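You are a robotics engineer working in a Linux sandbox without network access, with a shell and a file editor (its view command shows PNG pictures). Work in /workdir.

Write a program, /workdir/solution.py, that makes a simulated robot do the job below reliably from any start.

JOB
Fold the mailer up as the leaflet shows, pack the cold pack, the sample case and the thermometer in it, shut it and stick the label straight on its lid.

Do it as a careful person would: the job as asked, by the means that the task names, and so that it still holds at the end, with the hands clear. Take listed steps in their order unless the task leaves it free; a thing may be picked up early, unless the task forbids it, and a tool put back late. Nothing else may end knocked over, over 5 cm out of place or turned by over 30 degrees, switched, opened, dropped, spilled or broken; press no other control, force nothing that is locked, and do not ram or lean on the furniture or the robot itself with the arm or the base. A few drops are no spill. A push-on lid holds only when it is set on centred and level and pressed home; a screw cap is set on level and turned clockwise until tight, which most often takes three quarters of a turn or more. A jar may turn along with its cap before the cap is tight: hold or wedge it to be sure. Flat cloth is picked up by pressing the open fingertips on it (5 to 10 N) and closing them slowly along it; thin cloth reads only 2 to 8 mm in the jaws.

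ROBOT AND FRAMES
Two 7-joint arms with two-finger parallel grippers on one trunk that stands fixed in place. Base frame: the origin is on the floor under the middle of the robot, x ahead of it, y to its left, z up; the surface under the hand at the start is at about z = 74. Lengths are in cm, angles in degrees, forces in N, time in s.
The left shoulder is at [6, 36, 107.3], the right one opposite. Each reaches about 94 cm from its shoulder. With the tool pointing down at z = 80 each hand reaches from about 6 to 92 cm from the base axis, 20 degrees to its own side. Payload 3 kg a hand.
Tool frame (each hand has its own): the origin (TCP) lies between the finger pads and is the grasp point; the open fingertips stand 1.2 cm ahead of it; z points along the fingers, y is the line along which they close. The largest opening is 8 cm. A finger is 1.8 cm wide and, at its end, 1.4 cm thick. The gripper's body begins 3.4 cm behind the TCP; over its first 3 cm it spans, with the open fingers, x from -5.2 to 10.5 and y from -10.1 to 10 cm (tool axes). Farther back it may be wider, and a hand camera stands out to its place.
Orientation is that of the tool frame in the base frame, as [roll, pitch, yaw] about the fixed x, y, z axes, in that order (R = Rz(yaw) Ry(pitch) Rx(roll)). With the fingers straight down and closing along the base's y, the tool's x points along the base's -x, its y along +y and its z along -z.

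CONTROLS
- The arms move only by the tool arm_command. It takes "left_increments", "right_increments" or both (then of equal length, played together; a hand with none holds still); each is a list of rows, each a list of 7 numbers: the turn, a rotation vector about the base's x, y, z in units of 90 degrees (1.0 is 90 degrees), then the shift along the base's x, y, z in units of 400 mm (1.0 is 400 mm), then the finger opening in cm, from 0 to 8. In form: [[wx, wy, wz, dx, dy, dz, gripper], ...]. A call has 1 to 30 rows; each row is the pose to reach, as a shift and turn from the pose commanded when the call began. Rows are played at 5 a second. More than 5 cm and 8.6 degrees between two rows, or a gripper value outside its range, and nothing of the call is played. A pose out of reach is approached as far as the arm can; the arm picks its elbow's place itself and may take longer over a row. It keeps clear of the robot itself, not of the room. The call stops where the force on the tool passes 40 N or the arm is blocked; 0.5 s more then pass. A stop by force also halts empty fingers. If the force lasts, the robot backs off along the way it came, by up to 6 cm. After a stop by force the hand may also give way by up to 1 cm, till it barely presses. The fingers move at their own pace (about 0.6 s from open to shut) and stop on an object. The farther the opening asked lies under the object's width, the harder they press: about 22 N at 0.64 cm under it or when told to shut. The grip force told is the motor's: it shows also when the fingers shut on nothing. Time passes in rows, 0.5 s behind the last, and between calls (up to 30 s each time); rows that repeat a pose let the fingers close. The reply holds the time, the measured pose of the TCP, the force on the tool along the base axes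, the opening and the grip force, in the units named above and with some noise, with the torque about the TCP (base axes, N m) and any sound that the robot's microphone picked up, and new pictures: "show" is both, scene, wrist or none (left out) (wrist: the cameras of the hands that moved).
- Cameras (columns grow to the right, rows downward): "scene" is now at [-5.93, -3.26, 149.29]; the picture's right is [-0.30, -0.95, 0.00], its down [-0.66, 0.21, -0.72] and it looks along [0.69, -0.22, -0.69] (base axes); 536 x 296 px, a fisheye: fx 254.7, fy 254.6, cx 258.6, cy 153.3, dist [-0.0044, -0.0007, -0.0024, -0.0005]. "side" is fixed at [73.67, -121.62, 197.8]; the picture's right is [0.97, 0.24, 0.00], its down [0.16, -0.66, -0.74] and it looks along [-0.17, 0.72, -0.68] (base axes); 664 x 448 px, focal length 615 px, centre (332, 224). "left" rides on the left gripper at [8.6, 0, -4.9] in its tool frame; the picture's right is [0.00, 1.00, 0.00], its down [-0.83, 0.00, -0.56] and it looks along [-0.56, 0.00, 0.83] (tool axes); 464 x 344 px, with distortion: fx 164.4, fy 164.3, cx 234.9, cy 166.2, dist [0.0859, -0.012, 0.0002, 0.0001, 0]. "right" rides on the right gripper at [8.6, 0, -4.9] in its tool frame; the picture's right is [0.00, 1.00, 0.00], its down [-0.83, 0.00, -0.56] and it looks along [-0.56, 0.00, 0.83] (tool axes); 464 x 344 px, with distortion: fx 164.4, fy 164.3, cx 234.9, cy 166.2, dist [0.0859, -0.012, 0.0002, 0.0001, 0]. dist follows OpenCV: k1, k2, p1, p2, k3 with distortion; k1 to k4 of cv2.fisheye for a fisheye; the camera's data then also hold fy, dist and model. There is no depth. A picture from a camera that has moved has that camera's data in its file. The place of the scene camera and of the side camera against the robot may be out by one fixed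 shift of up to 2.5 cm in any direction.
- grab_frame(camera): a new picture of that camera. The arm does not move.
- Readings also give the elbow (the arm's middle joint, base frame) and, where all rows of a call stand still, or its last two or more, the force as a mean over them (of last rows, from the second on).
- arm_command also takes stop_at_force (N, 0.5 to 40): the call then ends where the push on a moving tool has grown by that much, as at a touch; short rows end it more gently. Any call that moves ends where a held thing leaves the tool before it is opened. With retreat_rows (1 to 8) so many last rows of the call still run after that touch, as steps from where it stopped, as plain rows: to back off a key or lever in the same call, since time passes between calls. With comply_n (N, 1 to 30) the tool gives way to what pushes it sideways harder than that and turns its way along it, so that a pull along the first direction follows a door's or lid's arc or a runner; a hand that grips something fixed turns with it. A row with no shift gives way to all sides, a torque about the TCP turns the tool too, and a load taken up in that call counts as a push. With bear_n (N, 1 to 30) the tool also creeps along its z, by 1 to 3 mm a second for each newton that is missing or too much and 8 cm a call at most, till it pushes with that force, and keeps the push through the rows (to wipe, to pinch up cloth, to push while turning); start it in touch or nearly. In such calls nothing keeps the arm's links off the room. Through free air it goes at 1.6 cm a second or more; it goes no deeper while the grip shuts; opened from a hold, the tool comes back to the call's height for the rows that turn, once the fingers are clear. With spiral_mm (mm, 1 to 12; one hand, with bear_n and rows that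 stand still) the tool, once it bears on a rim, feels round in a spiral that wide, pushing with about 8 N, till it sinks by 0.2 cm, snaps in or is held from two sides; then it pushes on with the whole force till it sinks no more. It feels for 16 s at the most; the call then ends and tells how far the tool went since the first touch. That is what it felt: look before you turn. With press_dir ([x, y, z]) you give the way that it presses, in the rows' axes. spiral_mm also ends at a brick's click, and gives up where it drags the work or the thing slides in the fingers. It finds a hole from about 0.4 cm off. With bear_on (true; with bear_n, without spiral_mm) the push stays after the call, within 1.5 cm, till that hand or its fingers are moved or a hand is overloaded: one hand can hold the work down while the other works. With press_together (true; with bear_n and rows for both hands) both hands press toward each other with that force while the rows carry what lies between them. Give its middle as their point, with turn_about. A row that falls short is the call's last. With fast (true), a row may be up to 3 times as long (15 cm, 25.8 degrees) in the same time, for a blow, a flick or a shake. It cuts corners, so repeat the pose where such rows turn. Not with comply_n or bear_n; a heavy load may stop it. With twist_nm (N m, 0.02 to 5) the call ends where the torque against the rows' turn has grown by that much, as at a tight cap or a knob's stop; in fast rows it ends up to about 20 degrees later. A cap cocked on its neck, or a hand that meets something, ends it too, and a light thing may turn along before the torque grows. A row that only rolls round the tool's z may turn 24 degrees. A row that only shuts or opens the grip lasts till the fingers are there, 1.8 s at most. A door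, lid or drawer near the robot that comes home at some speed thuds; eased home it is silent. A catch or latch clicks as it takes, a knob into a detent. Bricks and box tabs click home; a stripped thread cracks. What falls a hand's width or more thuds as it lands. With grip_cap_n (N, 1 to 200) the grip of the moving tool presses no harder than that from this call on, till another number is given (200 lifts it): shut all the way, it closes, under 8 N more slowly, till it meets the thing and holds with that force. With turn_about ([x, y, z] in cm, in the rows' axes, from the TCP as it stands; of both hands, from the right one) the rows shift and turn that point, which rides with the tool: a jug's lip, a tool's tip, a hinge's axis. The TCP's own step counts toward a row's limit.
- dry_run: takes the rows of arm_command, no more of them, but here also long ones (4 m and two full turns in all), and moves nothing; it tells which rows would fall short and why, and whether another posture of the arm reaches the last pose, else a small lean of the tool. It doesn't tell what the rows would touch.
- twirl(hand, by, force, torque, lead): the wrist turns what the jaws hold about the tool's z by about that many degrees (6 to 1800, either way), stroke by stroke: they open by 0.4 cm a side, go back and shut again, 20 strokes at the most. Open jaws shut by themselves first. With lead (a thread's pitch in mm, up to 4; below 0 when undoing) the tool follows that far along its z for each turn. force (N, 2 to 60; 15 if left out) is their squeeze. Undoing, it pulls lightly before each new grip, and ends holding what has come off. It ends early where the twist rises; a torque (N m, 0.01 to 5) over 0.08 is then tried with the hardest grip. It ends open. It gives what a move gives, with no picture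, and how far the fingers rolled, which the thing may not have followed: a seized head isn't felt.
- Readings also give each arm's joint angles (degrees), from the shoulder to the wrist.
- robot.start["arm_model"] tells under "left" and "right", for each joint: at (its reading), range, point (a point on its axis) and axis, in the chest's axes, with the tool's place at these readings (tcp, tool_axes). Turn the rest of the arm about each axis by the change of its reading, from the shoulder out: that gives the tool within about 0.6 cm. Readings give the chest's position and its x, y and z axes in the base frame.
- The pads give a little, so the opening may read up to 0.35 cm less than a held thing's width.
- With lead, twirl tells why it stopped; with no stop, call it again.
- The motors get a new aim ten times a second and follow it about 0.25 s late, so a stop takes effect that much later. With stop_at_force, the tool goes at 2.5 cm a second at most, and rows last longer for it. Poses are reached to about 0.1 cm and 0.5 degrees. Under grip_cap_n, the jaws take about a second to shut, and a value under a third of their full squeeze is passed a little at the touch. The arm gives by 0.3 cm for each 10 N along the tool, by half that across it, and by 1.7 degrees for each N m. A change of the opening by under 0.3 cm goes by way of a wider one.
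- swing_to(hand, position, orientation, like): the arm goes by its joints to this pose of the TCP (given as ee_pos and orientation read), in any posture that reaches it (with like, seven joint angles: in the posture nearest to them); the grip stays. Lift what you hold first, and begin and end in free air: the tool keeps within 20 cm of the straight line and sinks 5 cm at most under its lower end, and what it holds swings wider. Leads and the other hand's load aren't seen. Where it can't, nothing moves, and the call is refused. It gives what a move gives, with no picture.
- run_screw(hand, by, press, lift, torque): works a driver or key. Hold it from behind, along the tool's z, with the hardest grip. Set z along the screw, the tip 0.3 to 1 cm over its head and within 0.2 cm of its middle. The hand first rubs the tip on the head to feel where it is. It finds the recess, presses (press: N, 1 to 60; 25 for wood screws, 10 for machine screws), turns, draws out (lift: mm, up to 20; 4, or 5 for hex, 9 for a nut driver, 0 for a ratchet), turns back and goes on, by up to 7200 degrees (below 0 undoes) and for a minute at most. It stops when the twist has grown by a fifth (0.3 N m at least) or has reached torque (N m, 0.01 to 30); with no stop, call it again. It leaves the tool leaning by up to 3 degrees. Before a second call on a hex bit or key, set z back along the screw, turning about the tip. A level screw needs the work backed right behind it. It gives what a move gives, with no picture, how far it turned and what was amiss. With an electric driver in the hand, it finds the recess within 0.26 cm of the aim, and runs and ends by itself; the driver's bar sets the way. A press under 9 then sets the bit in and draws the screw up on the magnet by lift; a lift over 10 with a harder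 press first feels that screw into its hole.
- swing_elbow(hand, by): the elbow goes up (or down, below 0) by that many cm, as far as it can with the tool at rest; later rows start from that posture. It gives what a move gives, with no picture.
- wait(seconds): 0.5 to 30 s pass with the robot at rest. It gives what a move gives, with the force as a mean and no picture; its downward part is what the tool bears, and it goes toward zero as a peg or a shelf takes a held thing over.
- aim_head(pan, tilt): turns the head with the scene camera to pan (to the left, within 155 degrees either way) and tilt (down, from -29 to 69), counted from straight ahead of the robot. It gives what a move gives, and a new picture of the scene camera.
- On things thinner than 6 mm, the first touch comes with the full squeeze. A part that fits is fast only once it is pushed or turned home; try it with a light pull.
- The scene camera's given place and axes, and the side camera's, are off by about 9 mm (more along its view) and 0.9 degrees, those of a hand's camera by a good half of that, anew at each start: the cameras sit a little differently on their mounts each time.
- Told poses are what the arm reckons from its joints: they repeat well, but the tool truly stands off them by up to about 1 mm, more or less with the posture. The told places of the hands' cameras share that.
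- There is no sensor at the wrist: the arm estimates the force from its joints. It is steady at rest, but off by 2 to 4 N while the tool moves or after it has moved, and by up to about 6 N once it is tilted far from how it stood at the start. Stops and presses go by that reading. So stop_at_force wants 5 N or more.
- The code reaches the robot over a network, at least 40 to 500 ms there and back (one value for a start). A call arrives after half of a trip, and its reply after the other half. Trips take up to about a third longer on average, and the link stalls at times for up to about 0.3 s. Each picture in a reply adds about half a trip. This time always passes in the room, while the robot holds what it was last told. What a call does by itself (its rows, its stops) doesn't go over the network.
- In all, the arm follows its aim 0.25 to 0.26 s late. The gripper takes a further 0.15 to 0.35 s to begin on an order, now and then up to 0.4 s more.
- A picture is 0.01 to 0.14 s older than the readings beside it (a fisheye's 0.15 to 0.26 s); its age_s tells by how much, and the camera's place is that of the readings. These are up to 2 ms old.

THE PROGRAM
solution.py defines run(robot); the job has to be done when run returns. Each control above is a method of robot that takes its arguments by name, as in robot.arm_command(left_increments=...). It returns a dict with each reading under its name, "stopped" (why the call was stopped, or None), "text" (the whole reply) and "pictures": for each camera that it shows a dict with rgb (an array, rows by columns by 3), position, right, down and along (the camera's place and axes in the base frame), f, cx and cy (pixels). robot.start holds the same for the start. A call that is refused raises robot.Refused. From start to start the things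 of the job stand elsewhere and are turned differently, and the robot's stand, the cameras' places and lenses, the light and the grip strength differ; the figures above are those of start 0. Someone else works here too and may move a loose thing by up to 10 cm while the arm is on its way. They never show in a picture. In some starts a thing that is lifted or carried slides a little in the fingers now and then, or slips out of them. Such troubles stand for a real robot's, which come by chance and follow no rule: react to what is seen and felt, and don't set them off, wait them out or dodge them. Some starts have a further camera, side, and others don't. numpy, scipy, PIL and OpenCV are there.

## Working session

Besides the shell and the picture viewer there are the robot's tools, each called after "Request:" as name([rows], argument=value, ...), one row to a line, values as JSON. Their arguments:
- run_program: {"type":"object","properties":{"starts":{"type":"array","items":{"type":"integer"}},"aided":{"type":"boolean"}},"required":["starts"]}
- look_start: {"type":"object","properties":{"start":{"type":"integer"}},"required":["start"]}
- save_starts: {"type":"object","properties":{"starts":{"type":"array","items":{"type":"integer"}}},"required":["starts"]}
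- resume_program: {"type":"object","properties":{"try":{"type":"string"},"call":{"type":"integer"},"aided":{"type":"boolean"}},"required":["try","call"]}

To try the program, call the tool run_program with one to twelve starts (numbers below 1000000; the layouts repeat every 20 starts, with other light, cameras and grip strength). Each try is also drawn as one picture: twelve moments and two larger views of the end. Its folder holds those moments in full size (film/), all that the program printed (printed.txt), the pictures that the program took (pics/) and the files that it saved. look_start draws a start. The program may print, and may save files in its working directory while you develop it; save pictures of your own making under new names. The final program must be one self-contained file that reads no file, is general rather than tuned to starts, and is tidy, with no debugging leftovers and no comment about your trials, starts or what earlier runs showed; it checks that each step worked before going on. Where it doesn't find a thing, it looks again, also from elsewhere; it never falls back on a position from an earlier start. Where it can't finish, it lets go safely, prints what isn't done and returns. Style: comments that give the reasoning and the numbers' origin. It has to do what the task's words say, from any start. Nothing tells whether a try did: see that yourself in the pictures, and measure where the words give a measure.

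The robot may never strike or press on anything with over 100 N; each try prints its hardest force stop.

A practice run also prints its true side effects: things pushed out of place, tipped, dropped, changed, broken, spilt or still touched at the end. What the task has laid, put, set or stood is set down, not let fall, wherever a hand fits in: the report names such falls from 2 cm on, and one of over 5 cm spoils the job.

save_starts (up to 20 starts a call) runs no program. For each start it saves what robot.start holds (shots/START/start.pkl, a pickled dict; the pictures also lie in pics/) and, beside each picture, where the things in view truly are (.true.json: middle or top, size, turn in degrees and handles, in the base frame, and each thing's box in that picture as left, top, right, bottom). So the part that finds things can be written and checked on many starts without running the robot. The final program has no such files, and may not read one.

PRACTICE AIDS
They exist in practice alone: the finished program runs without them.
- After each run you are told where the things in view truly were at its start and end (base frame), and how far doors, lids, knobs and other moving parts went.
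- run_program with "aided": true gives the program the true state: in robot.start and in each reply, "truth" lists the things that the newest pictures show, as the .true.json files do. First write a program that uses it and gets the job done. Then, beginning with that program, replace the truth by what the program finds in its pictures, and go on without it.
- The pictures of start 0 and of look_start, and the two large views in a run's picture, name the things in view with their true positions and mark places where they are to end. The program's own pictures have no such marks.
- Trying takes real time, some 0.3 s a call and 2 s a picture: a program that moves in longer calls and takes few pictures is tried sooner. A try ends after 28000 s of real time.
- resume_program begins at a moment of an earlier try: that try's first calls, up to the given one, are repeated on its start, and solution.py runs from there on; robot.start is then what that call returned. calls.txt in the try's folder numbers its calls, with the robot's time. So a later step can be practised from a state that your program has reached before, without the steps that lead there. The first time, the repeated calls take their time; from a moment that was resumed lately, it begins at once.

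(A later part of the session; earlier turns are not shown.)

```bash
cd /workdir; ls dev; cat dev/lib0.py
```

```text
arm.py
cam.py
e1.py
e10.py
e11.py
e12.py
e13.py
e2.py
e3.py
e4.py
e5.py
e6.py
e7.py
e8.py
e9.py
last.sh
lay.py
lib0.py
mk.sh
model.py
mont.py
ops.py
ops2.py
t1.py
t2.py
import numpy as np, cv2
from scipy.spatial.transform import Rotation as Rot

def print(*a):
    with open('log.txt','a') as f: f.write(' '.join(map(str,a))+'\n')
HANDS=('left','right')
TIP=1.2
def rot(axis,deg):
    a=np.array(axis,float); return Rot.from_rotvec(a/np.linalg.norm(a)*np.radians(deg)).as_matrix()
def rotz(d): return rot([0,0,1],d)
def sind(a): return np.sin(np.radians(a))
def cosd(a): return np.cos(np.radians(a))
def hand_axes(az,lean=0.,side=0.):
    """camera toward azimuth az; lean>0 raises camera (fingers point toward az); side>0: fingers point toward az+90"""
    return rotz(az)@rot([1,0,0],side)@rot([0,1,0],-lean)@np.diag([1.,-1,-1])
class Frame:
    def __init__(s,x,y,yaw,z=74.0):
        s.o=np.array([x,y,z],float); s.yaw=yaw; s.R=rotz(yaw)
    def pt(s,p): return s.o+np.asarray(p,float)@s.R.T
    def inv(s,p): return (np.asarray(p,float)-s.o)@s.R
    def pose(s,tip,axes,grip=0.):
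        R=s.R@axes
        return (s.pt(tip)-TIP*R[:,2],R,grip)
class Rig:
    def __init__(s,robot):
        s.robot=robot; s.last=robot.start; s.cmd={}; s.T={}
        for h in HANDS: s.sync(h,s.last[h+'_opening'] if s.last[h+'_grip_force']<3 else 0)
        s.note(robot.start)
    def note(s,r):
        s.new={t['name']:t for t in (r.get('truth') or [])}
        s.T.update(s.new)
    def meas(s,h):
        return np.array(s.last[h+'_ee_pos'],float),Rot.from_euler('xyz',s.last[h+'_orientation'],degrees=True).as_matrix()
    def tip(s,h):
        p,R=s.meas(h); return p+TIP*R[:,2]
    def force(s,h): return np.array(s.last[h+'_contact_force'],float)
    def sync(s,h,g=None):
        p,R=s.meas(h); s.cmd[h]=(p,R,float(np.clip(s.cmd[h][2] if g is None else g,0,8)))
    def move(s,left=None,right=None,step=4.,turn=8.,hold=0,**opts):
        ways={h:(w if isinstance(w,list) else [w]) for h,w in zip(HANDS,(left,right)) if w is not None}
        n=max(len(w) for w in ways.values())
        ways={h:[s.cmd[h]]+w+[w[-1]]*(n-len(w)) for h,w in ways.items()}
        rows={h:[] for h in ways}
        for i in range(n):
            d={h:(w[i+1][0]-w[i][0],Rot.from_matrix(w[i+1][1]@w[i][1].T).as_rotvec()) for h,w in ways.items()}
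            m=max(1,int(np.ceil(max(max(np.linalg.norm(a)/step,np.degrees(np.linalg.norm(b))/turn) for a,b in d.values())-1e-6)))
            for h,w in ways.items():
                for k in range(1,m+1):
                    rows[h].append((w[i][0]+d[h][0]*k/m,Rot.from_rotvec(d[h][1]*k/m).as_matrix()@w[i][1],w[i+1][2]))
        for h in rows: rows[h]+= [rows[h][-1]]*hold
        N=len(next(iter(rows.values())))
        for a in range(0,N,30):
            args={}
            for h in rows:
                p0,R0,_=s.cmd[h]
                args[h+'_increments']=[[*(Rot.from_matrix(R@R0.T).as_rotvec(degrees=True)/90),*((p-p0)/40),float(g)] for p,R,g in rows[h][a:a+30]]
            s.last=s.robot.arm_command(**args,**opts)
            for h in rows: s.cmd[h]=rows[h][a:a+30][-1]
            extra=[l for l in s.last['text'].split('\n') if not l.startswith(('clock','left_','right_','chest','head pan','left joints allow','right joints allow','stops so far','stopped in'))]
            if extra: print('   TEXT',extra)
            for h in rows:
                e=np.linalg.norm(s.meas(h)[0]-s.cmd[h][0])
                if (s.last['stopped'] or e>1.0) and 'as was asked' not in str(s.last['stopped']):
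                    print('   RESYNC',h,round(e,2),str(s.last['stopped'])[:260]); s.sync(h)
            if s.last['stopped']:
                for h in HANDS: s.sync(h)
                break
        return s.last
    def mailer(s):
        t=s.T['mailer']; return Frame(t['centre'][0],t['centre'][1],t['yaw'])
    def look(s,tag,*cams):
        seen={}
        for c in cams or ('side',):
            r=s.robot.grab_frame(camera=c); s.note(r); seen.update(s.new)
            s.k=getattr(s,'k',0)+1
            cv2.imwrite(f'v{s.k:02d}_{tag}_{c}.png',r['pictures'][c]['rgb'][:,:,::-1])
        m=seen.get('mailer',{})
        ang=' '.join(''.join(w[0] for w in n.split()[1:]).upper()+f"={t['now']:.1f}" for n,t in sorted(seen.items()) if abs(t.get('now',0))>.5)
        print(f"[{tag}] t={s.last['clock']} M",m.get('centre'),m.get('yaw'),m.get('tilt'),ang)
    def say(s,tag,F):
        print(f'  ({tag})',' '.join(f"{h[0]}:{np.round(F.inv(s.tip(h)),2)} f{np.round(s.force(h)@F.R,1)} o{s.last[h+'_opening']}" for h in HANDS))

    def touch(s,h,depth,press=0.):
        p,R,g=s.cmd[h]
        s.move(**{h:(p-[0,0,depth],R,g)},stop_at_force=5,step=.08)
        z=s.tip(h)[2]
        if press:
            p,R,g=s.cmd[h]; s.move(**{h:(p-[0,0,press*.03],R,g)},step=.15)
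        return z

    def trim(s,h,pose,n=2,step=.15):
        s.move(**{h:pose},step=step)
        for k in range(n):
            e=pose[0]-s.meas(h)[0]
            if abs(e[2])<.025 and np.linalg.norm(e)<.07: break
            p,R,g=s.cmd[h]; s.move(**{h:(p+e,R,g)},step=step)
def low(A):
    return .875*abs(A[2,0])+1.4*abs(A[2,1])
def axes(az,toward=0.,tilt=0.):
    """camera toward az; the body leans toward azimuth `toward` by `tilt`"""
    return rot([-sind(toward),cosd(toward),0],tilt)@rotz(az)@np.diag([1.,-1,-1])
def E(a): return np.array([cosd(a),sind(a)])
def swing(s,h,pose):
    p,R,g=pose; sg=1 if h=='left' else -1
    q1=np.degrees(np.arctan2(36-sg*p[1],p[0]-6))
    cam=np.degrees(np.arctan2(sg*R[1,0],R[0,0]))
    q7=(q1+cam-180+225)%360-225
    s.last=s.robot.swing_to(hand=h,position=[float(x) for x in p],orientation=[float(x) for x in Rot.from_matrix(R).as_euler('xyz',degrees=True)],like=[q1,20,0,120,0,35,q7])
    s.cmd[h]=(p,R,s.cmd[h][2])
    if s.last['stopped']: print('  SWING stopped',s.last['stopped']); s.sync(h)
Rig.swing=swing
def say(s,tag,F,hands=HANDS):
    f=lambda a,n:','.join(f'{x:.{n}f}' for x in a)
    print(f'  ({tag})',' '.join(f"{h[0]}:{f(F.inv(s.tip(h)),2)} f{f(s.force(h)@F.R,0)} o{s.last[h+'_opening']} q{f(np.array(s.last[h+'_joint angles'])[[2,4,5,6]],0)}" for h in hands))
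Rig.say=say
```

```bash
cd /workdir; cat dev/ops.py; echo ------; cat dev/ops2.py
```

```text
OTHER={'left':'right','right':'left'}
def ang(g,n): return g.T['mailer '+n]['now']
def hold(g,F,h,u,v,A,N=18,top=12):
    g.move(**{h:[F.pose([u,v,top],A),F.pose([u,v,low(A)+.7],A)]})
    g.touch(h,1.5,N*1.15)
def rise(g,h,z,grip=None):
    p,R,o=g.cmd[h]; g.move(**{h:(np.r_[p[:2],max(p[2],74+z)],R,o if grip is None else grip)})
def fw_push(F,th,U,A,h=1.1):
    r=6.15-h
    if th<=90:
        return F.pose([U,-6.4-6.15*cosd(th)-.15*sind(th)-1.4,max(.15+6.15*sind(th)-.15*cosd(th)-h,.12)+low(A)],A)
    return F.pose([U,-6.4-r*cosd(th)-.15*sind(th)-1.4,.15+r*sind(th)-.15*cosd(th)+low(A)],A)
def front_wall(g,F,peak=80):
    AL=hand_axes(180,-28,14); AR=axes(0); U=2.4
    g.swing('left',F.pose([-16,3,16],AL)); g.swing('right',F.pose([12,-12,16],AR))
    g.move(right=F.pose([U,-14.4,.6],AR))
    z0=g.touch('right',1.2)-74
    g.move(right=F.pose([U,-14.4,z0+.3],AR))
    hold(g,F,'left',-2.8,1.5,AL,20); g.say('hold',F)
    for k in range(3):
        g.trim('right',F.pose([U,-14.4,z0+.04],AR))
        P=lambda th:F.pose([U,-6.4-6.15*cosd(th)-1.4+.4+th*.006,z0+.04+6.1*sind(th)],AR)
        g.move(right=P(0),step=.1);g.say('edge',F)
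        for t in (10,20,30,40):
            g.move(right=[P(t-5),P(t)],step=.3); g.say(t,F); g.look('stroke','right')
            if ang(g,'front wall')<t/3: break
        F=g.mailer()
        g.move(right=[P(a) for a in range(t,9,-10)]+[F.pose([U,-14.6,1],AR),F.pose([U,-14.4,z0+.4],AR)]); g.look('rest','right')
        if ang(g,'front wall')>4: break
    g.move(right=F.pose([U,-14.4,.15],AR))
    g.move(right=[fw_push(F,t,U,AR) for t in np.arange(10,peak+1,5)],step=.6); g.say('peak',F); g.look('peak','right')
    g.move(right=[fw_push(F,t,U,AR) for t in (70,55,40,25)]+[F.pose([U,-14,4],AR),F.pose([U,-14,8],AR)]); g.look('rest','right')
def back_wall(g,F):
    U=4
    def P(th,psi,o=0,r=3.6,dz=0):
        return F.pose([U,6.4-12.8*cosd(th)+r*sind(psi),.15+12.8*sind(th)+r*cosd(psi)-dz],axes(0,90,psi),o)
    g.move(right=[F.pose([U,-9.5,8],axes(0,90,-15),8),F.pose([U,-8.5,3.6],axes(0,90,-15),8)]); g.move(right=P(0,-15),hold=4); g.say('pinch',F); g.look('pinch','right')
    AL=hand_axes(180,-25,10); rise(g,'left',4); hold(g,F,'left',-4,17,AL,16,3)
    psi=lambda t:np.interp(t,[0,30,80,137],[-15,0,0,25]); dz=lambda t:np.interp(t,[0,60,80,110,137],[0,0,.1,.1,.1])
    def go(a,b,k=1): g.move(right=[P(t,psi(t),dz=k*dz(t)) for t in np.linspace(a,b,int(abs(b-a)/5)+2)[1:]]); g.say(b,F); g.look(f'at{b}','right')
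    go(0,80); rise(g,'left',5); g.move(left=F.pose([-28,19,15],AL))
    go(80,140); go(140,0,0)
    g.move(right=[P(0,a,dz=.15) for a in (-10,-5,0,5,10,15,20,15,10,5,0,-5,-10)]); g.say('held',F); g.look('end','right','side')
def overfold(g,F):
    AL=axes(-90,180,15); AR=axes(0,0,10); U=5.5
    g.move(right=[F.pose([U,-14.6,10],AR),F.pose([U,-14.6,.6],AR)])
    hold(g,F,'left',-6,2.5,AL); g.say('hold',F)
    g.move(right=[fw_push(F,t,U,AR) for t in np.arange(15,146,5)],step=.6); g.say('peak',F); g.look('peak','right'); F=g.mailer()
    g.move(right=[fw_push(F,t,U,AR) for t in np.arange(135,54,-10)]); rise(g,'right',13); rise(g,'left',13); g.look('rest','right')
def grip_front(g,F,h,th=90):
    s=1 if h=='right' else -1
    A=rot([1,0,0],90-th)@axes(90-90*s,90-90*s,12)
    P=lambda r,o:F.pose([6.5*s,-6.4-r*cosd(th),.15+r*sind(th)],A,o)
    g.move(**{h:[P(12,5),P(4,5)]}); g.move(**{h:P(4,0)},hold=3); g.move(**{h:P(3.8,0)},step=.1)
def ear(g,F,h,f,wall,peak=150):
    s=1 if h=='right' else -1    # f=+1 back ear
    A=axes(90-135*s,90-135*s,25 if f>0 else 10)
    up=np.array([0,f*cosd(wall),sind(wall)]); inn=np.array([0,-f*sind(wall),cosd(wall)]); out=np.array([s,0,0.])
    pts=np.array([(x,y,-z) for x in(-.875,.875) for y in(-1.4,1.4) for z in(0,1.9)])@A.T
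    def P(t,back=0,dz=0):
        n=inn*cosd(t)-out*sind(t); d=out*cosd(t)+inn*sind(t)
        return F.pose(np.array([10*s,6.4*f,.15+dz])+up*3.3+d*4.3-n*((pts@n).max()+.15+back),A)
    g.move(**{h:[P(0,.7,7),P(0,.7)]} if f<0 else {h:[F.pose([21*s,0,12],A),F.pose([21*s,11,4],A),P(0,.7)]})
    g.move(**{h:[P(t) for t in np.arange(0,peak+1,10)]},step=.8); g.say('ear',F); g.look('peak',h)
    g.move(**{h:[P(t) for t in np.arange(peak-10,59,-15)]}); rise(g,h,12); g.look('rest',h)
------
def SG(h): return 1 if h=='right' else -1
def fw_pose(F,h,th,o=0,r=3.6,U=7,lean=8):
    s=SG(h)
    A=rot([1,0,0],90-th)@axes(90-90*s,90-90*s,lean)
    return F.pose([U*s,-6.4-r*cosd(th),.15+r*sind(th)],A,o)
def ear_pose(F,h,f,wall,t,back=0,out_=0,dz=0):
    s=SG(h); m=lambda a:a if s>0 else 180-a; I=lambda *y:np.interp(t,[0,40,90,130],y)
    A=axes(m(I(-52,-52,-62,-75)),m(-45),I(23,23,23,20)) if f>0 else axes(m(-20),m(I(-40,-20,0,0)),I(18,16,10,8))
    w=8 if f>0 else 0
    if f>0: wall-=np.interp(t,[110,170],[0,9])
    up=np.array([0,f*cosd(wall),sind(wall)]); inn=np.array([0,-f*sind(wall),cosd(wall)]); out=np.array([s,0,0.])
    pts=np.array([(x,y,-z) for x in(-.875,.875) for y in((-.7,.7) if w else (-1.4,1.4)) for z in(0,1.7)])@A.T
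    n=inn*cosd(t)-out*sind(t); d=out*cosd(t)+inn*sind(t)
    return F.pose(np.array([(10+out_)*s,6.4*f,.15+dz])+up*(I(4.7,3.9,3.5,3.5) if f>0 else 3.5)+d*4.6-n*((pts@n).max()+.15+back)-(A[:,1]*s*4.7 if w else 0),A,w)
def side_pose(F,h,al,be,lean,w,r,v=0.,dz=0,dx=0):
    s=SG(h); A=axes(-90,90-90*s,lean)
    top=np.array([10.3,.15])+6.33*E(al)+.67*E((al+be)/2); d=E(be); n=E(be-90)
    a=E(90-lean); b=E(-lean)
    if be<90-lean: c=top+6.2*d+.15*n-a*(6.2-r)+b*(w/2+1.4)
    elif be<180-lean: c=top+r*d+.15*n+b*(w/2+1.4)
    else: c=top+(r-1.4)*d+.15*n+b*w/2
    return F.pose([(c[0]+dx)*s,v,c[1]+dz],A,w)
def roll_w(be,lean,r):
    top=np.array([10.3,6.48])+.67*E((90+be)/2); c=top+(r-1.4)*E(be)+.15*E(be-90)
    return (10.45-c[0])/cosd(lean)

def tilt_fw(g,F,h,th,U=7):
    g.move(**{h:fw_pose(F,h,th,r=3.5,U=U)},turn=3)
def hand_over(g,F,h,th):
    o=OTHER[h]
    g.swing(h,fw_pose(F,h,90,r=15,U=14))
    g.move(**{h:[fw_pose(F,h,th,4,9),fw_pose(F,h,th,4)]}); g.move(**{h:fw_pose(F,h,th,0)},hold=3); g.say('both',F)
    p,R,_=g.cmd[o]; g.move(**{o:(p,R,4)},hold=2); g.move(**{o:(p-6*R[:,2],R,4)}); rise(g,o,14)
    g.move(**{h:fw_pose(F,h,th,r=3.5)}); g.say('over',F); g.look('over',h)
def ear2(g,F,h,f,wall,peak=130):
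    P=lambda *a:ear_pose(F,h,f,wall,*a)
    g.swing(h,P(0,1,7 if f>0 else 0,11))
    g.move(**{h:[P(0,1.3,5,5),P(0,1.3,2.5,.6),P(0,1.3,0,.4)] if f>0 else P(0,1)})
    g.move(**{h:[P(t) for t in np.linspace(0,peak,18)]},step=1); g.say('ear',F); g.look('peak',h,'side')
    g.move(**{h:[P(t) for t in np.linspace(peak-10,60,7)]+[P(60,0,3,2),P(60,0,7,8)]}); g.look('rest',h,'side')
def outer(g,F,h):
    P=lambda *a,**k:side_pose(F,h,*a,**k); s=SG(h); A=axes(-90)
    g.swing(h,F.pose([25.8*s,0,15],A)); g.move(**{h:F.pose([25.8*s,0,.6],A)})
    z0=g.touch(h,1.2)-74
    g.trim(h,F.pose([25.8*s,0,z0+.04],A))
    Q=lambda a:F.pose([(10.3+12.5*cosd(a)+1.4)*s,0,z0+.04+12.5*sind(a)],A)
    g.move(**{h:Q(0)},step=.15); g.say('edge',F)
    g.move(**{h:[Q(a) for a in range(5,46,5)]},step=.7); g.look('lift',h)
    g.move(**{h:[Q(a) for a in (35,25,15)]+[F.pose([26*s,0,2],A),F.pose([26*s,0,.3],A)]}); g.look('set',h)
    for st in [(12,25,0,0,4.7),(25,48,5,0,4.6),(40,68,15,0,4.5),(55,90,25,0,4.4),(75,115,30,0,4.4),(85,130,30,0,4.4)]:
        g.move(**{h:P(*st)},step=1)
    g.move(**{h:[P(60,90,20,0,4.4),P(45,60,20,0,4.4),P(45,45,20,0,4.4,dx=3)]}); g.look('rest',h,'side')
def roll(g,F,h):
    P=lambda *a,**k:side_pose(F,h,*a,**k)
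    g.move(**{h:P(40,45,25,4,4.8,dx=2)},hold=2)
    for st in [(45,65,30,4,4.8),(55,90,35,4,4.4),(75,120,35,4,4.4),(88,145,35,4,4.4)]+[(90,b,l,roll_w(b,l,4.4),4.4) for b,l in((165,35),(180,35),(200,28),(220,20),(240,12),(255,6),(270,3))]:
        g.move(**{h:P(*st)},step=.6,turn=3); g.say(st[1],F,[h]); g.look('roll',h,'side')
        if g.last["stopped"] or ang(g,h+' outer wall')<20: return
    p,R,_=g.cmd[h]; g.move(**{h:(p,R,0)},hold=4); g.say('lock',F); g.look('lock',h,'side')
    g.move(**{h:(p,R,4)},hold=3); rise(g,h,16); g.look('free',h,'side')
def ears_pose(F,h,th,eps=(68,68),dz=0,w=1.2,diag=14,lean=30):
    s=SG(h); m=lambda a:a if s>0 else 180-a
    A=axes(m(-diag),m(0),lean)
    e=4.75; r=5.8-(e-3.7)*1.2/2.3; i=e*sind(eps[1])
    return F.pose([s*(10+e*(cosd(eps[0])+cosd(eps[1]))/2),r*cosd(th)+i*(1-sind(th)),.15+r*sind(th)+i*cosd(th)+dz],A,w)
def hold_ears(g,F,h,th0=62):
    P=lambda *a,**k:ears_pose(F,h,*a,**k)
    g.swing(h,P(th0,dz=9)); g.move(**{h:P(th0,dz=.8)},hold=2)
    g.move(**{h:P(th0)},step=.2); g.look('land',h)
    for t in (70,78,84,89):
        g.move(**{h:P(t,dz=-.1)},step=.25)
    for dz in (-.3,-.5):
        g.move(**{h:P(90,dz=dz)},step=.1); g.say(dz,F); g.look('ears',h,'side')
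def let_go(g,h,z=14):
    p,R,_=g.cmd[h]; g.move(**{h:(p,R,3)},hold=2); g.move(**{h:(p-6*R[:,2],R,3)}); rise(g,h,z)

def pitched(F,a):
    G=Frame(0,0,F.yaw); G.R=F.R@rot([1,0,0],-a); G.o=F.pt([0,6.4,0])-G.R@[0,6.4,0]; return G
def scoop_pose(F,h,al,be,lean=35,w=8,hh=1.7,v=-4.5,dx=0,dz=0):
    s=SG(h); A=axes(-90,90-90*s,lean)
    top=np.array([10.3,.15])+6.33*E(al)+.67*E((al+be)/2); d=E(be); n=E(be-90); a=E(90-lean); b=E(-lean)
    c=top+6.3*d+.15*n-(a if be<90-lean else d)*hh-b*w/2
    return F.pose([(c[0]+dx)*s,v,c[1]+dz],A,w)
def outer(g,F,h,th=80):
    o=OTHER[h]; P=lambda *a,**k:scoop_pose(F,h,*a,**k)
    g.swing(h,P(0,0,dx=4,dz=14))
    g.move(**{o:[fw_pose(pitched(F,a),o,th) for a in (0,7,14,21)]}); g.look('pitched',o,'side')
    g.move(**{h:[P(0,0,dx=2.6,dz=6,v=-3.8),P(0,0,dx=1,dz=3.3,v=-3.8),P(0,0,dx=-.1,dz=3.3,v=-3.8)]},step=1.5); g.say('under',F)
    g.move(**{o:[fw_pose(pitched(F,a),o,th,r=r) for a,r in ((14,3.6),(7,3.6),(0,3.5))],h:[P(13,17,v=-4.2),P(13,20,v=-4.4),P(13,24)]},step=.7); g.say('down',F); g.look('down',h)
    for st in [(25,45),(40,65),(55,85),(72,108),(86,125)]:
        g.move(**{h:P(*st,hh=2.2)},step=1); g.say(st,F,[h]); g.look('ow',h)
    g.move(**{h:[P(60,90),P(45,60),P(35,40),P(35,40,dx=3)]}); g.look('rest',h,'side')
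```

```bash
cd /workdir; for f in e10 e11 e12 e13; do echo "--- $f"; cat dev/$f.py; done; cat dev/mk.sh dev/last.sh; cat dev/model.py; cat dev/arm.py; cat dev/cam.py
```

```text
--- e10
def run(robot):
    g=Rig(robot)
    front_wall(g,g.mailer())
    if ang(g,'front wall')<20: return
    back_wall(g,g.mailer()); F=g.mailer()
    g.swing('left',F.pose([-20,-5,15],axes(225,225,10)))
    ear(g,g.mailer(),'left',-1,80)
    ear(g,g.mailer(),'left',1,66)
    g.look('end','side')
--- e11
def run(robot):
    g=Rig(robot); g.look('start','right')
    p,R,o=g.cmd['right']; g.move(left=(g.cmd['left'][0]+[0,10,5],)+g.cmd['left'][1:])
    g.move(right=[(p+[0,0,.4],R,0),(p+[0,6,.4],R,0),(p+[0,6,0],R,0)],step=.6); g.look('moved','right')
    hand_over(g,g.mailer(),'left',80)
    tilt_fw(g,g.mailer(),'left',70); g.look('tilt','left')
    ear2(g,g.mailer(),'right',-1,70)
    ear2(g,g.mailer(),'right',1,62)
    outer(g,g.mailer(),'right')
    roll(g,g.mailer(),'right')
--- e12
def run(robot):
    g=Rig(robot); g.look('start','left'); tilt_fw(g,g.mailer(),'left',80)
    outer(g,g.mailer(),'right'); rise(g,'right',16)
    if ang(g,'right outer wall')<20: return
    hand_over(g,g.mailer(),'right',80)
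    tilt_fw(g,g.mailer(),'right',90); g.look('tilt','right','side')
    hold_ears(g,g.mailer(),'left',58)
    let_go(g,'right',16); g.say('alone',g.mailer()); g.look('alone','right','side')
    F=g.mailer(); g.swing('right',side_pose(F,'right',40,45,25,4,4.8,dx=3,dz=7))
    roll(g,F,'right')
    rise(g,'left',14); g.look('end','left','side')
--- e13
def go(g,h,pose,**k):
    for i in range(3):
        g.move(**{h:pose},**k)
        if 'left the tool' not in str(g.last['stopped']): break
def run(robot):
    g=Rig(robot); g.look('start','right'); F=g.mailer(); h='right'
    P=lambda *a,**k:side_pose(F,h,*a,**k)
    for st in [(90,b,l,roll_w(b,l,r),r) for b,l,r in((215,12,5),(225,4,5.5),(238,0,5.7))]:
        go(g,h,P(*st),step=.6,turn=3)
        g.say(st[1],F,[h]); g.look('roll',h,'side')
    g.move(left=ears_pose(F,'left',90,dz=1)); g.move(left=ears_pose(F,'left',90,dz=-.4),step=.2)
    z=F.inv(g.tip(h))[2]
    for w,u in ((2.3,9.3),(0,9.5)):
        go(g,h,F.pose([u,0,z],axes(-90),w),hold=3); g.say(w,F); g.look('close',h,'side')
    for lean in (4,8,12,6,0,-4,0):
        w=g.last['right_opening']
        go(g,h,F.pose([10.45-w/2,0,z+.1],axes(-90,0,lean),0),turn=1,hold=1); g.say(lean,F); g.look('lean',h,'side')
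    p,R,_=g.cmd[h]
    g.move(**{h:(p,R,2.5)},hold=3); g.look('free',h,'side')
#!/bin/bash
cd /workdir/dev; cat "$@" > ../solution.py
#!/bin/bash
cd /workdir; ls -d runs/* | sort -t/ -k2 -n | tail -${1:-1} | head -1
import numpy as np
from scipy.spatial import ConvexHull
from scipy.spatial.transform import Rotation as Rot
import cv2
def _rot(axis,deg):
    return Rot.from_rotvec(np.array(axis,float)*np.radians(deg)).as_matrix()
def mir(p): return [(-a,b) for a,b in p][::-1]
def rect(a,b,c,d): return [(a,c),(b,c),(b,d),(a,d)]
EAR=[(10,6.65),(16,6.65),(16,11),(13.7,12.2),(10,12.45)]
WING=[(9.17,13),(10.5,13.5),(12.3,15),(13.7,17),(14.5,19.3),(14.5,22.8),(9.17,24.6)]
PAN={'M':(None,None,None,rect(-10.3,10.3,-6.4,6.4)),
 'FW':('M',(0,-6.4),(-1,0,0),rect(-10,10,-12.55,-6.4)),
 'BW':('M',(0,6.4),(1,0,0),rect(-10,10,6.4,12.7)),
 'L':('BW',(0,12.7),(1,0,0),rect(-9.17,9.17,12.7,25.15)),
 'TF':('L',(0,25.15),(1,0,0),[(-8.8,25.15),(8.8,25.15),(8.6,29.8),(7.3,31),(-7.3,31),(-8.6,29.8)])}
for S,s in(('R',1),('L',-1)):
    m=(lambda p:p) if s>0 else mir
    ax=(0,-s,0)
    PAN[S+'FE']=('FW',(10*s,0),ax,m([(a,-b) for a,b in EAR]))
    PAN[S+'BE']=('BW',(10*s,0),ax,m(EAR))
    PAN[S+'OW']=('M',(10.3*s,0),ax,m(rect(10.3,16.63,-6.4,6.4)))
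    PAN[S+'WT']=(S+'OW',(16.63*s,0),ax,m(rect(16.63,17.3,-6.1,6.1)))
    PAN[S+'IW']=(S+'WT',(17.3*s,0),ax,m([(17.3,-6.1),(23.5,-5.75),(23.5,5.75),(17.3,6.1)]))
    PAN[S+'LW']=('L',(9.17*s,0),ax,m(WING))
def xf(name,ang):
    par,piv,ax,_=PAN[name]
    if par is None: return np.eye(3),np.zeros(3)
    R0,t0=xf(par,ang); p=np.array([*piv,.15]); R=_rot(ax,ang.get(name,0))
    return R0@R,t0+R0@(p-R@p)
def at(name,ang,p):
    R,t=xf(name,ang); return np.asarray(p,float)@R.T+t
def _samp(poly):
    P=np.array(poly,float); pts=[]
    for a,b in zip(P,np.roll(P,-1,0)):
        n=int(np.linalg.norm(b-a)/.25)+1; pts+=[a+(b-a)*k/n for k in range(n)]
    lo,hi=P.min(0),P.max(0)
    for x in np.arange(lo[0],hi[0],.4):
        for y in np.arange(lo[1],hi[1],.4):
            if cv2.pointPolygonTest(P.astype('f4'),(x,y),False)>0: pts.append((x,y))
    pts=np.array(pts); return np.c_[pts,np.full(len(pts),.15)]
SAMP={n:_samp(v[3]) for n,v in PAN.items()}
def loft(*secs): return np.array([(x,y,1.2-h) for x0,x1,y0,y1,h in secs for x in(x0,x1) for y in(y0,y1)])
_c=np.array([(a,b,c) for a in(-1.25,1.25) for b in(-2.1,2.1) for c in(-2.6,0)])
PARTS={'f+':loft((-.875,.875,0,1.4,0),(-.875,.875,0,1.4,1.8)),'u+':loft((-.875,.875,0,1.4,1.8),(-1.05,1.05,.6,2.6,3.6),(-1.05,1.05,.6,2.6,4.6)),
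 'body':loft((-1.9,1.9,-9.6,9.6,4.6),(-2.1,2.1,-10.1,10.1,5.6),(-3.15,3.15,-10.3,10.3,11.2),(-2.5,2.5,-10,10,13.8)),
 'box':loft((-5.2,-3,-1.8,1.8,6.2),(-5.2,-3,-1.8,1.8,10)),
 'cam':np.array([(x,y,1.2-h) for x,h in((11.3,8.6),(9.4,6.9),(7.6,8.6),(9.3,10.3)) for y in(-2.1,2.1)]),
 'stalk':loft((8.5,9.5,-.5,.5,8),(8.5,9.5,-.5,.5,9),(2.5,3,-.5,.5,10.6),(2.5,3,-.5,.5,11.6)),
 'wrist':np.array([(4.6*np.cos(a),4.6*np.sin(a),1.2-h) for a in np.arange(12)*np.pi/6 for h in(11.2,30)])}
PARTS['f-']=PARTS['f+']*[1,-1,1];PARTS['u-']=PARTS['u+']*[1,-1,1]
EQ={k:np.unique(np.round(ConvexHull(v).equations,5),axis=0) for k,v in PARTS.items()}
def _sh(k,g): return np.array([0,g/2*{'+':1,'-':-1}.get(k[-1],0),0])
def verts(pose):
    p,R,g=pose; return {k:(v+_sh(k,g))@R.T+p for k,v in PARTS.items()}
def clear(pose,ang,lim=.5):
    """pose=(tcp,R,grip) in mailer frame -> list of near contacts"""
    p,R,g=pose; out=[]
    for n in PAN:
        Q=(at(n,ang,SAMP[n])-p)@R
        for k,E in EQ.items():
            d=((Q-_sh(k,g))@E[:,:3].T+E[:,3]).max(1).min()-.15
            if d<lim: out.append((k,n,round(float(d),2)))
    for k,v in verts(pose).items():
        if v[:,2].min()<lim: out.append((k,'table',round(float(v[:,2].min()),2)))
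    return out
def fmt(o): return ' '.join(f'{a}/{b}:{c}' for a,b,c in o)
def draw(ang,poses=(),az=-60,el=30,size=(480,400),sc=9,ctr=(0,3,7)):
    a,e=np.radians([az,el]); d=np.array([np.cos(a)*np.cos(e),np.sin(a)*np.cos(e),np.sin(e)])
    r=np.array([-np.sin(a),np.cos(a),0]); up=np.cross(d,r)
    img=np.full((size[1],size[0],3),255,'u1'); Z=np.full(img.shape[:2],-1e9); Y,X=np.mgrid[:size[1],:size[0]]
    def face(P,col,edge):
        P=P-ctr; q=np.c_[size[0]/2+sc*P@r,size[1]/2-sc*P@up]; z=P@d
        n=np.cross(P[1]-P[0],P[2]-P[0]); n/=np.linalg.norm(n)+1e-9
        m=np.zeros(Z.shape,'u1'); cv2.fillPoly(m,[np.round(q).astype('i4')],1)
        if edge: cv2.polylines(m,[np.round(q).astype('i4')],True,2)
        c=np.linalg.lstsq(np.c_[q,np.ones(len(q))],z,rcond=None)[0]; zz=np.clip(c[0]*X+c[1]*Y+c[2],z.min(),z.max())
        ok=(m>0)&(zz>Z-.01); Z[ok]=zz[ok]; img[ok]=np.array(col)*(.6+.4*abs(n@[.3,-.5,.8])); img[ok&(m==2)]=0
    for n in PAN: face(at(n,ang,[(*p,.15) for p in PAN[n][3]]),(120,170,230),1)
    for ps in poses:
        for k,v in verts(ps).items():
            for s in ConvexHull(v).simplices: face(v[s],(90,90,90) if k in('box','cam','stalk','f+','f-') else (230,220,220),0)
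    return img
import numpy as np, pickle
from scipy.spatial.transform import Rotation as Rot
from scipy.optimize import least_squares
AM=pickle.load(open('/workdir/shots/18/start.pkl','rb'))['arm_model']
CH=np.array([0,0,107.3])
def _R(a,t):
    K=np.array([[0,-a[2],a[1]],[a[2],0,-a[0]],[-a[1],a[0],0]]); return np.eye(3)+np.sin(t)*K+(1-np.cos(t))*K@K
def fk(h,q):
    m=AM[h]; R=np.eye(3); t=CH.copy(); pts=[]
    for i in range(7):
        p=np.array(m['point'][i]); pts.append(R@p+t)
        Ri=_R(m['axis'][i],np.radians(q[i]-m['at'][i])); t=t+R@(p-Ri@p); R=R@Ri
    return R@m['tcp']+t,R@np.array(m['tool_axes']).T,np.array(pts)
HOME={'left':[25,0,0,125,0,55,25],'right':[25,0,0,125,0,55,25]}
def ik(h,pose,q0=None):
    rg=np.array(AM[h]['range']); q0=np.clip(np.array(HOME[h] if q0 is None else q0,float),rg[:,0]+.1,rg[:,1]-.1)
    def f(q):
        p,R,_=fk(h,q); return np.r_[p-pose[0],Rot.from_matrix(R@pose[1].T).as_rotvec(degrees=True)*.2,(q-q0)*.001,q[2]*.001]
    r=least_squares(f,q0,bounds=(rg[:,0],rg[:,1]),max_nfev=60)
    return r.x,np.linalg.norm(r.fun[:6])
def best(h,pose):
    o=[ik(h,pose,[25,10,0,110,0,55,a]) for a in(-170,-80,10,100)]
    return min(o,key=lambda x:round(x[1],1)*1000+abs(x[0][2])+abs(x[0][4])*.3)
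def margin(h,q):
    rg=np.array(AM[h]['range']); m=np.minimum(q-rg[:,0],rg[:,1]-q); m[3]=min(m[3],q[3]-27); return m.min(),int(m.argmin())+1
import numpy as np, json, cv2
from PIL import Image
def load(path):
    c=json.load(open(path[:-4]+'.json'))
    c={k:(np.array(v) if isinstance(v,list) else v) for k,v in c.items()}
    c['rgb']=np.array(Image.open(path).convert('RGB'))
    return c
def project(c,P):
    d=np.asarray(P,float)-c['position']
    X,Y,Z=d@c['right'],d@c['down'],d@c['along']
    ok=Z>1e-3
    Z=np.where(ok,Z,1e-3)
    x,y=X/Z,Y/Z
    m=c.get('model')
    if m=='fisheye':
        r=np.hypot(x,y)+1e-12;t=np.arctan(r);k=c['dist']
        s=t*(1+k[0]*t**2+k[1]*t**4+k[2]*t**6+k[3]*t**8)/r
        x,y=x*s,y*s
    elif m=='radial':
        k1,k2,p1,p2,k3=c['dist'];r2=x*x+y*y
        ok&=r2<4
        s=1+k1*r2+k2*r2**2+k3*r2**3
        x,y=x*s+2*p1*x*y+p2*(r2+2*x*x),y*s+p1*(r2+2*y*y)+2*p2*x*y
    u=c['f']*x+c['cx'];v=c.get('fy',c['f'])*y+c['cy']
    return np.where(ok,u,-1e4),np.where(ok,v,-1e4)
def ortho(c,org,yaw,xr,yr,z,res):
    xs=np.arange(xr[0],xr[1],res);ys=np.arange(yr[1],yr[0],-res)
    X,Y=np.meshgrid(xs,ys);a=np.radians(yaw)
    P=np.stack([org[0]+X*np.cos(a)-Y*np.sin(a),org[1]+X*np.sin(a)+Y*np.cos(a),X*0+z],-1)
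    u,v=project(c,P)
    return cv2.remap(c['rgb'],u.astype('f4'),v.astype('f4'),cv2.INTER_CUBIC)
```

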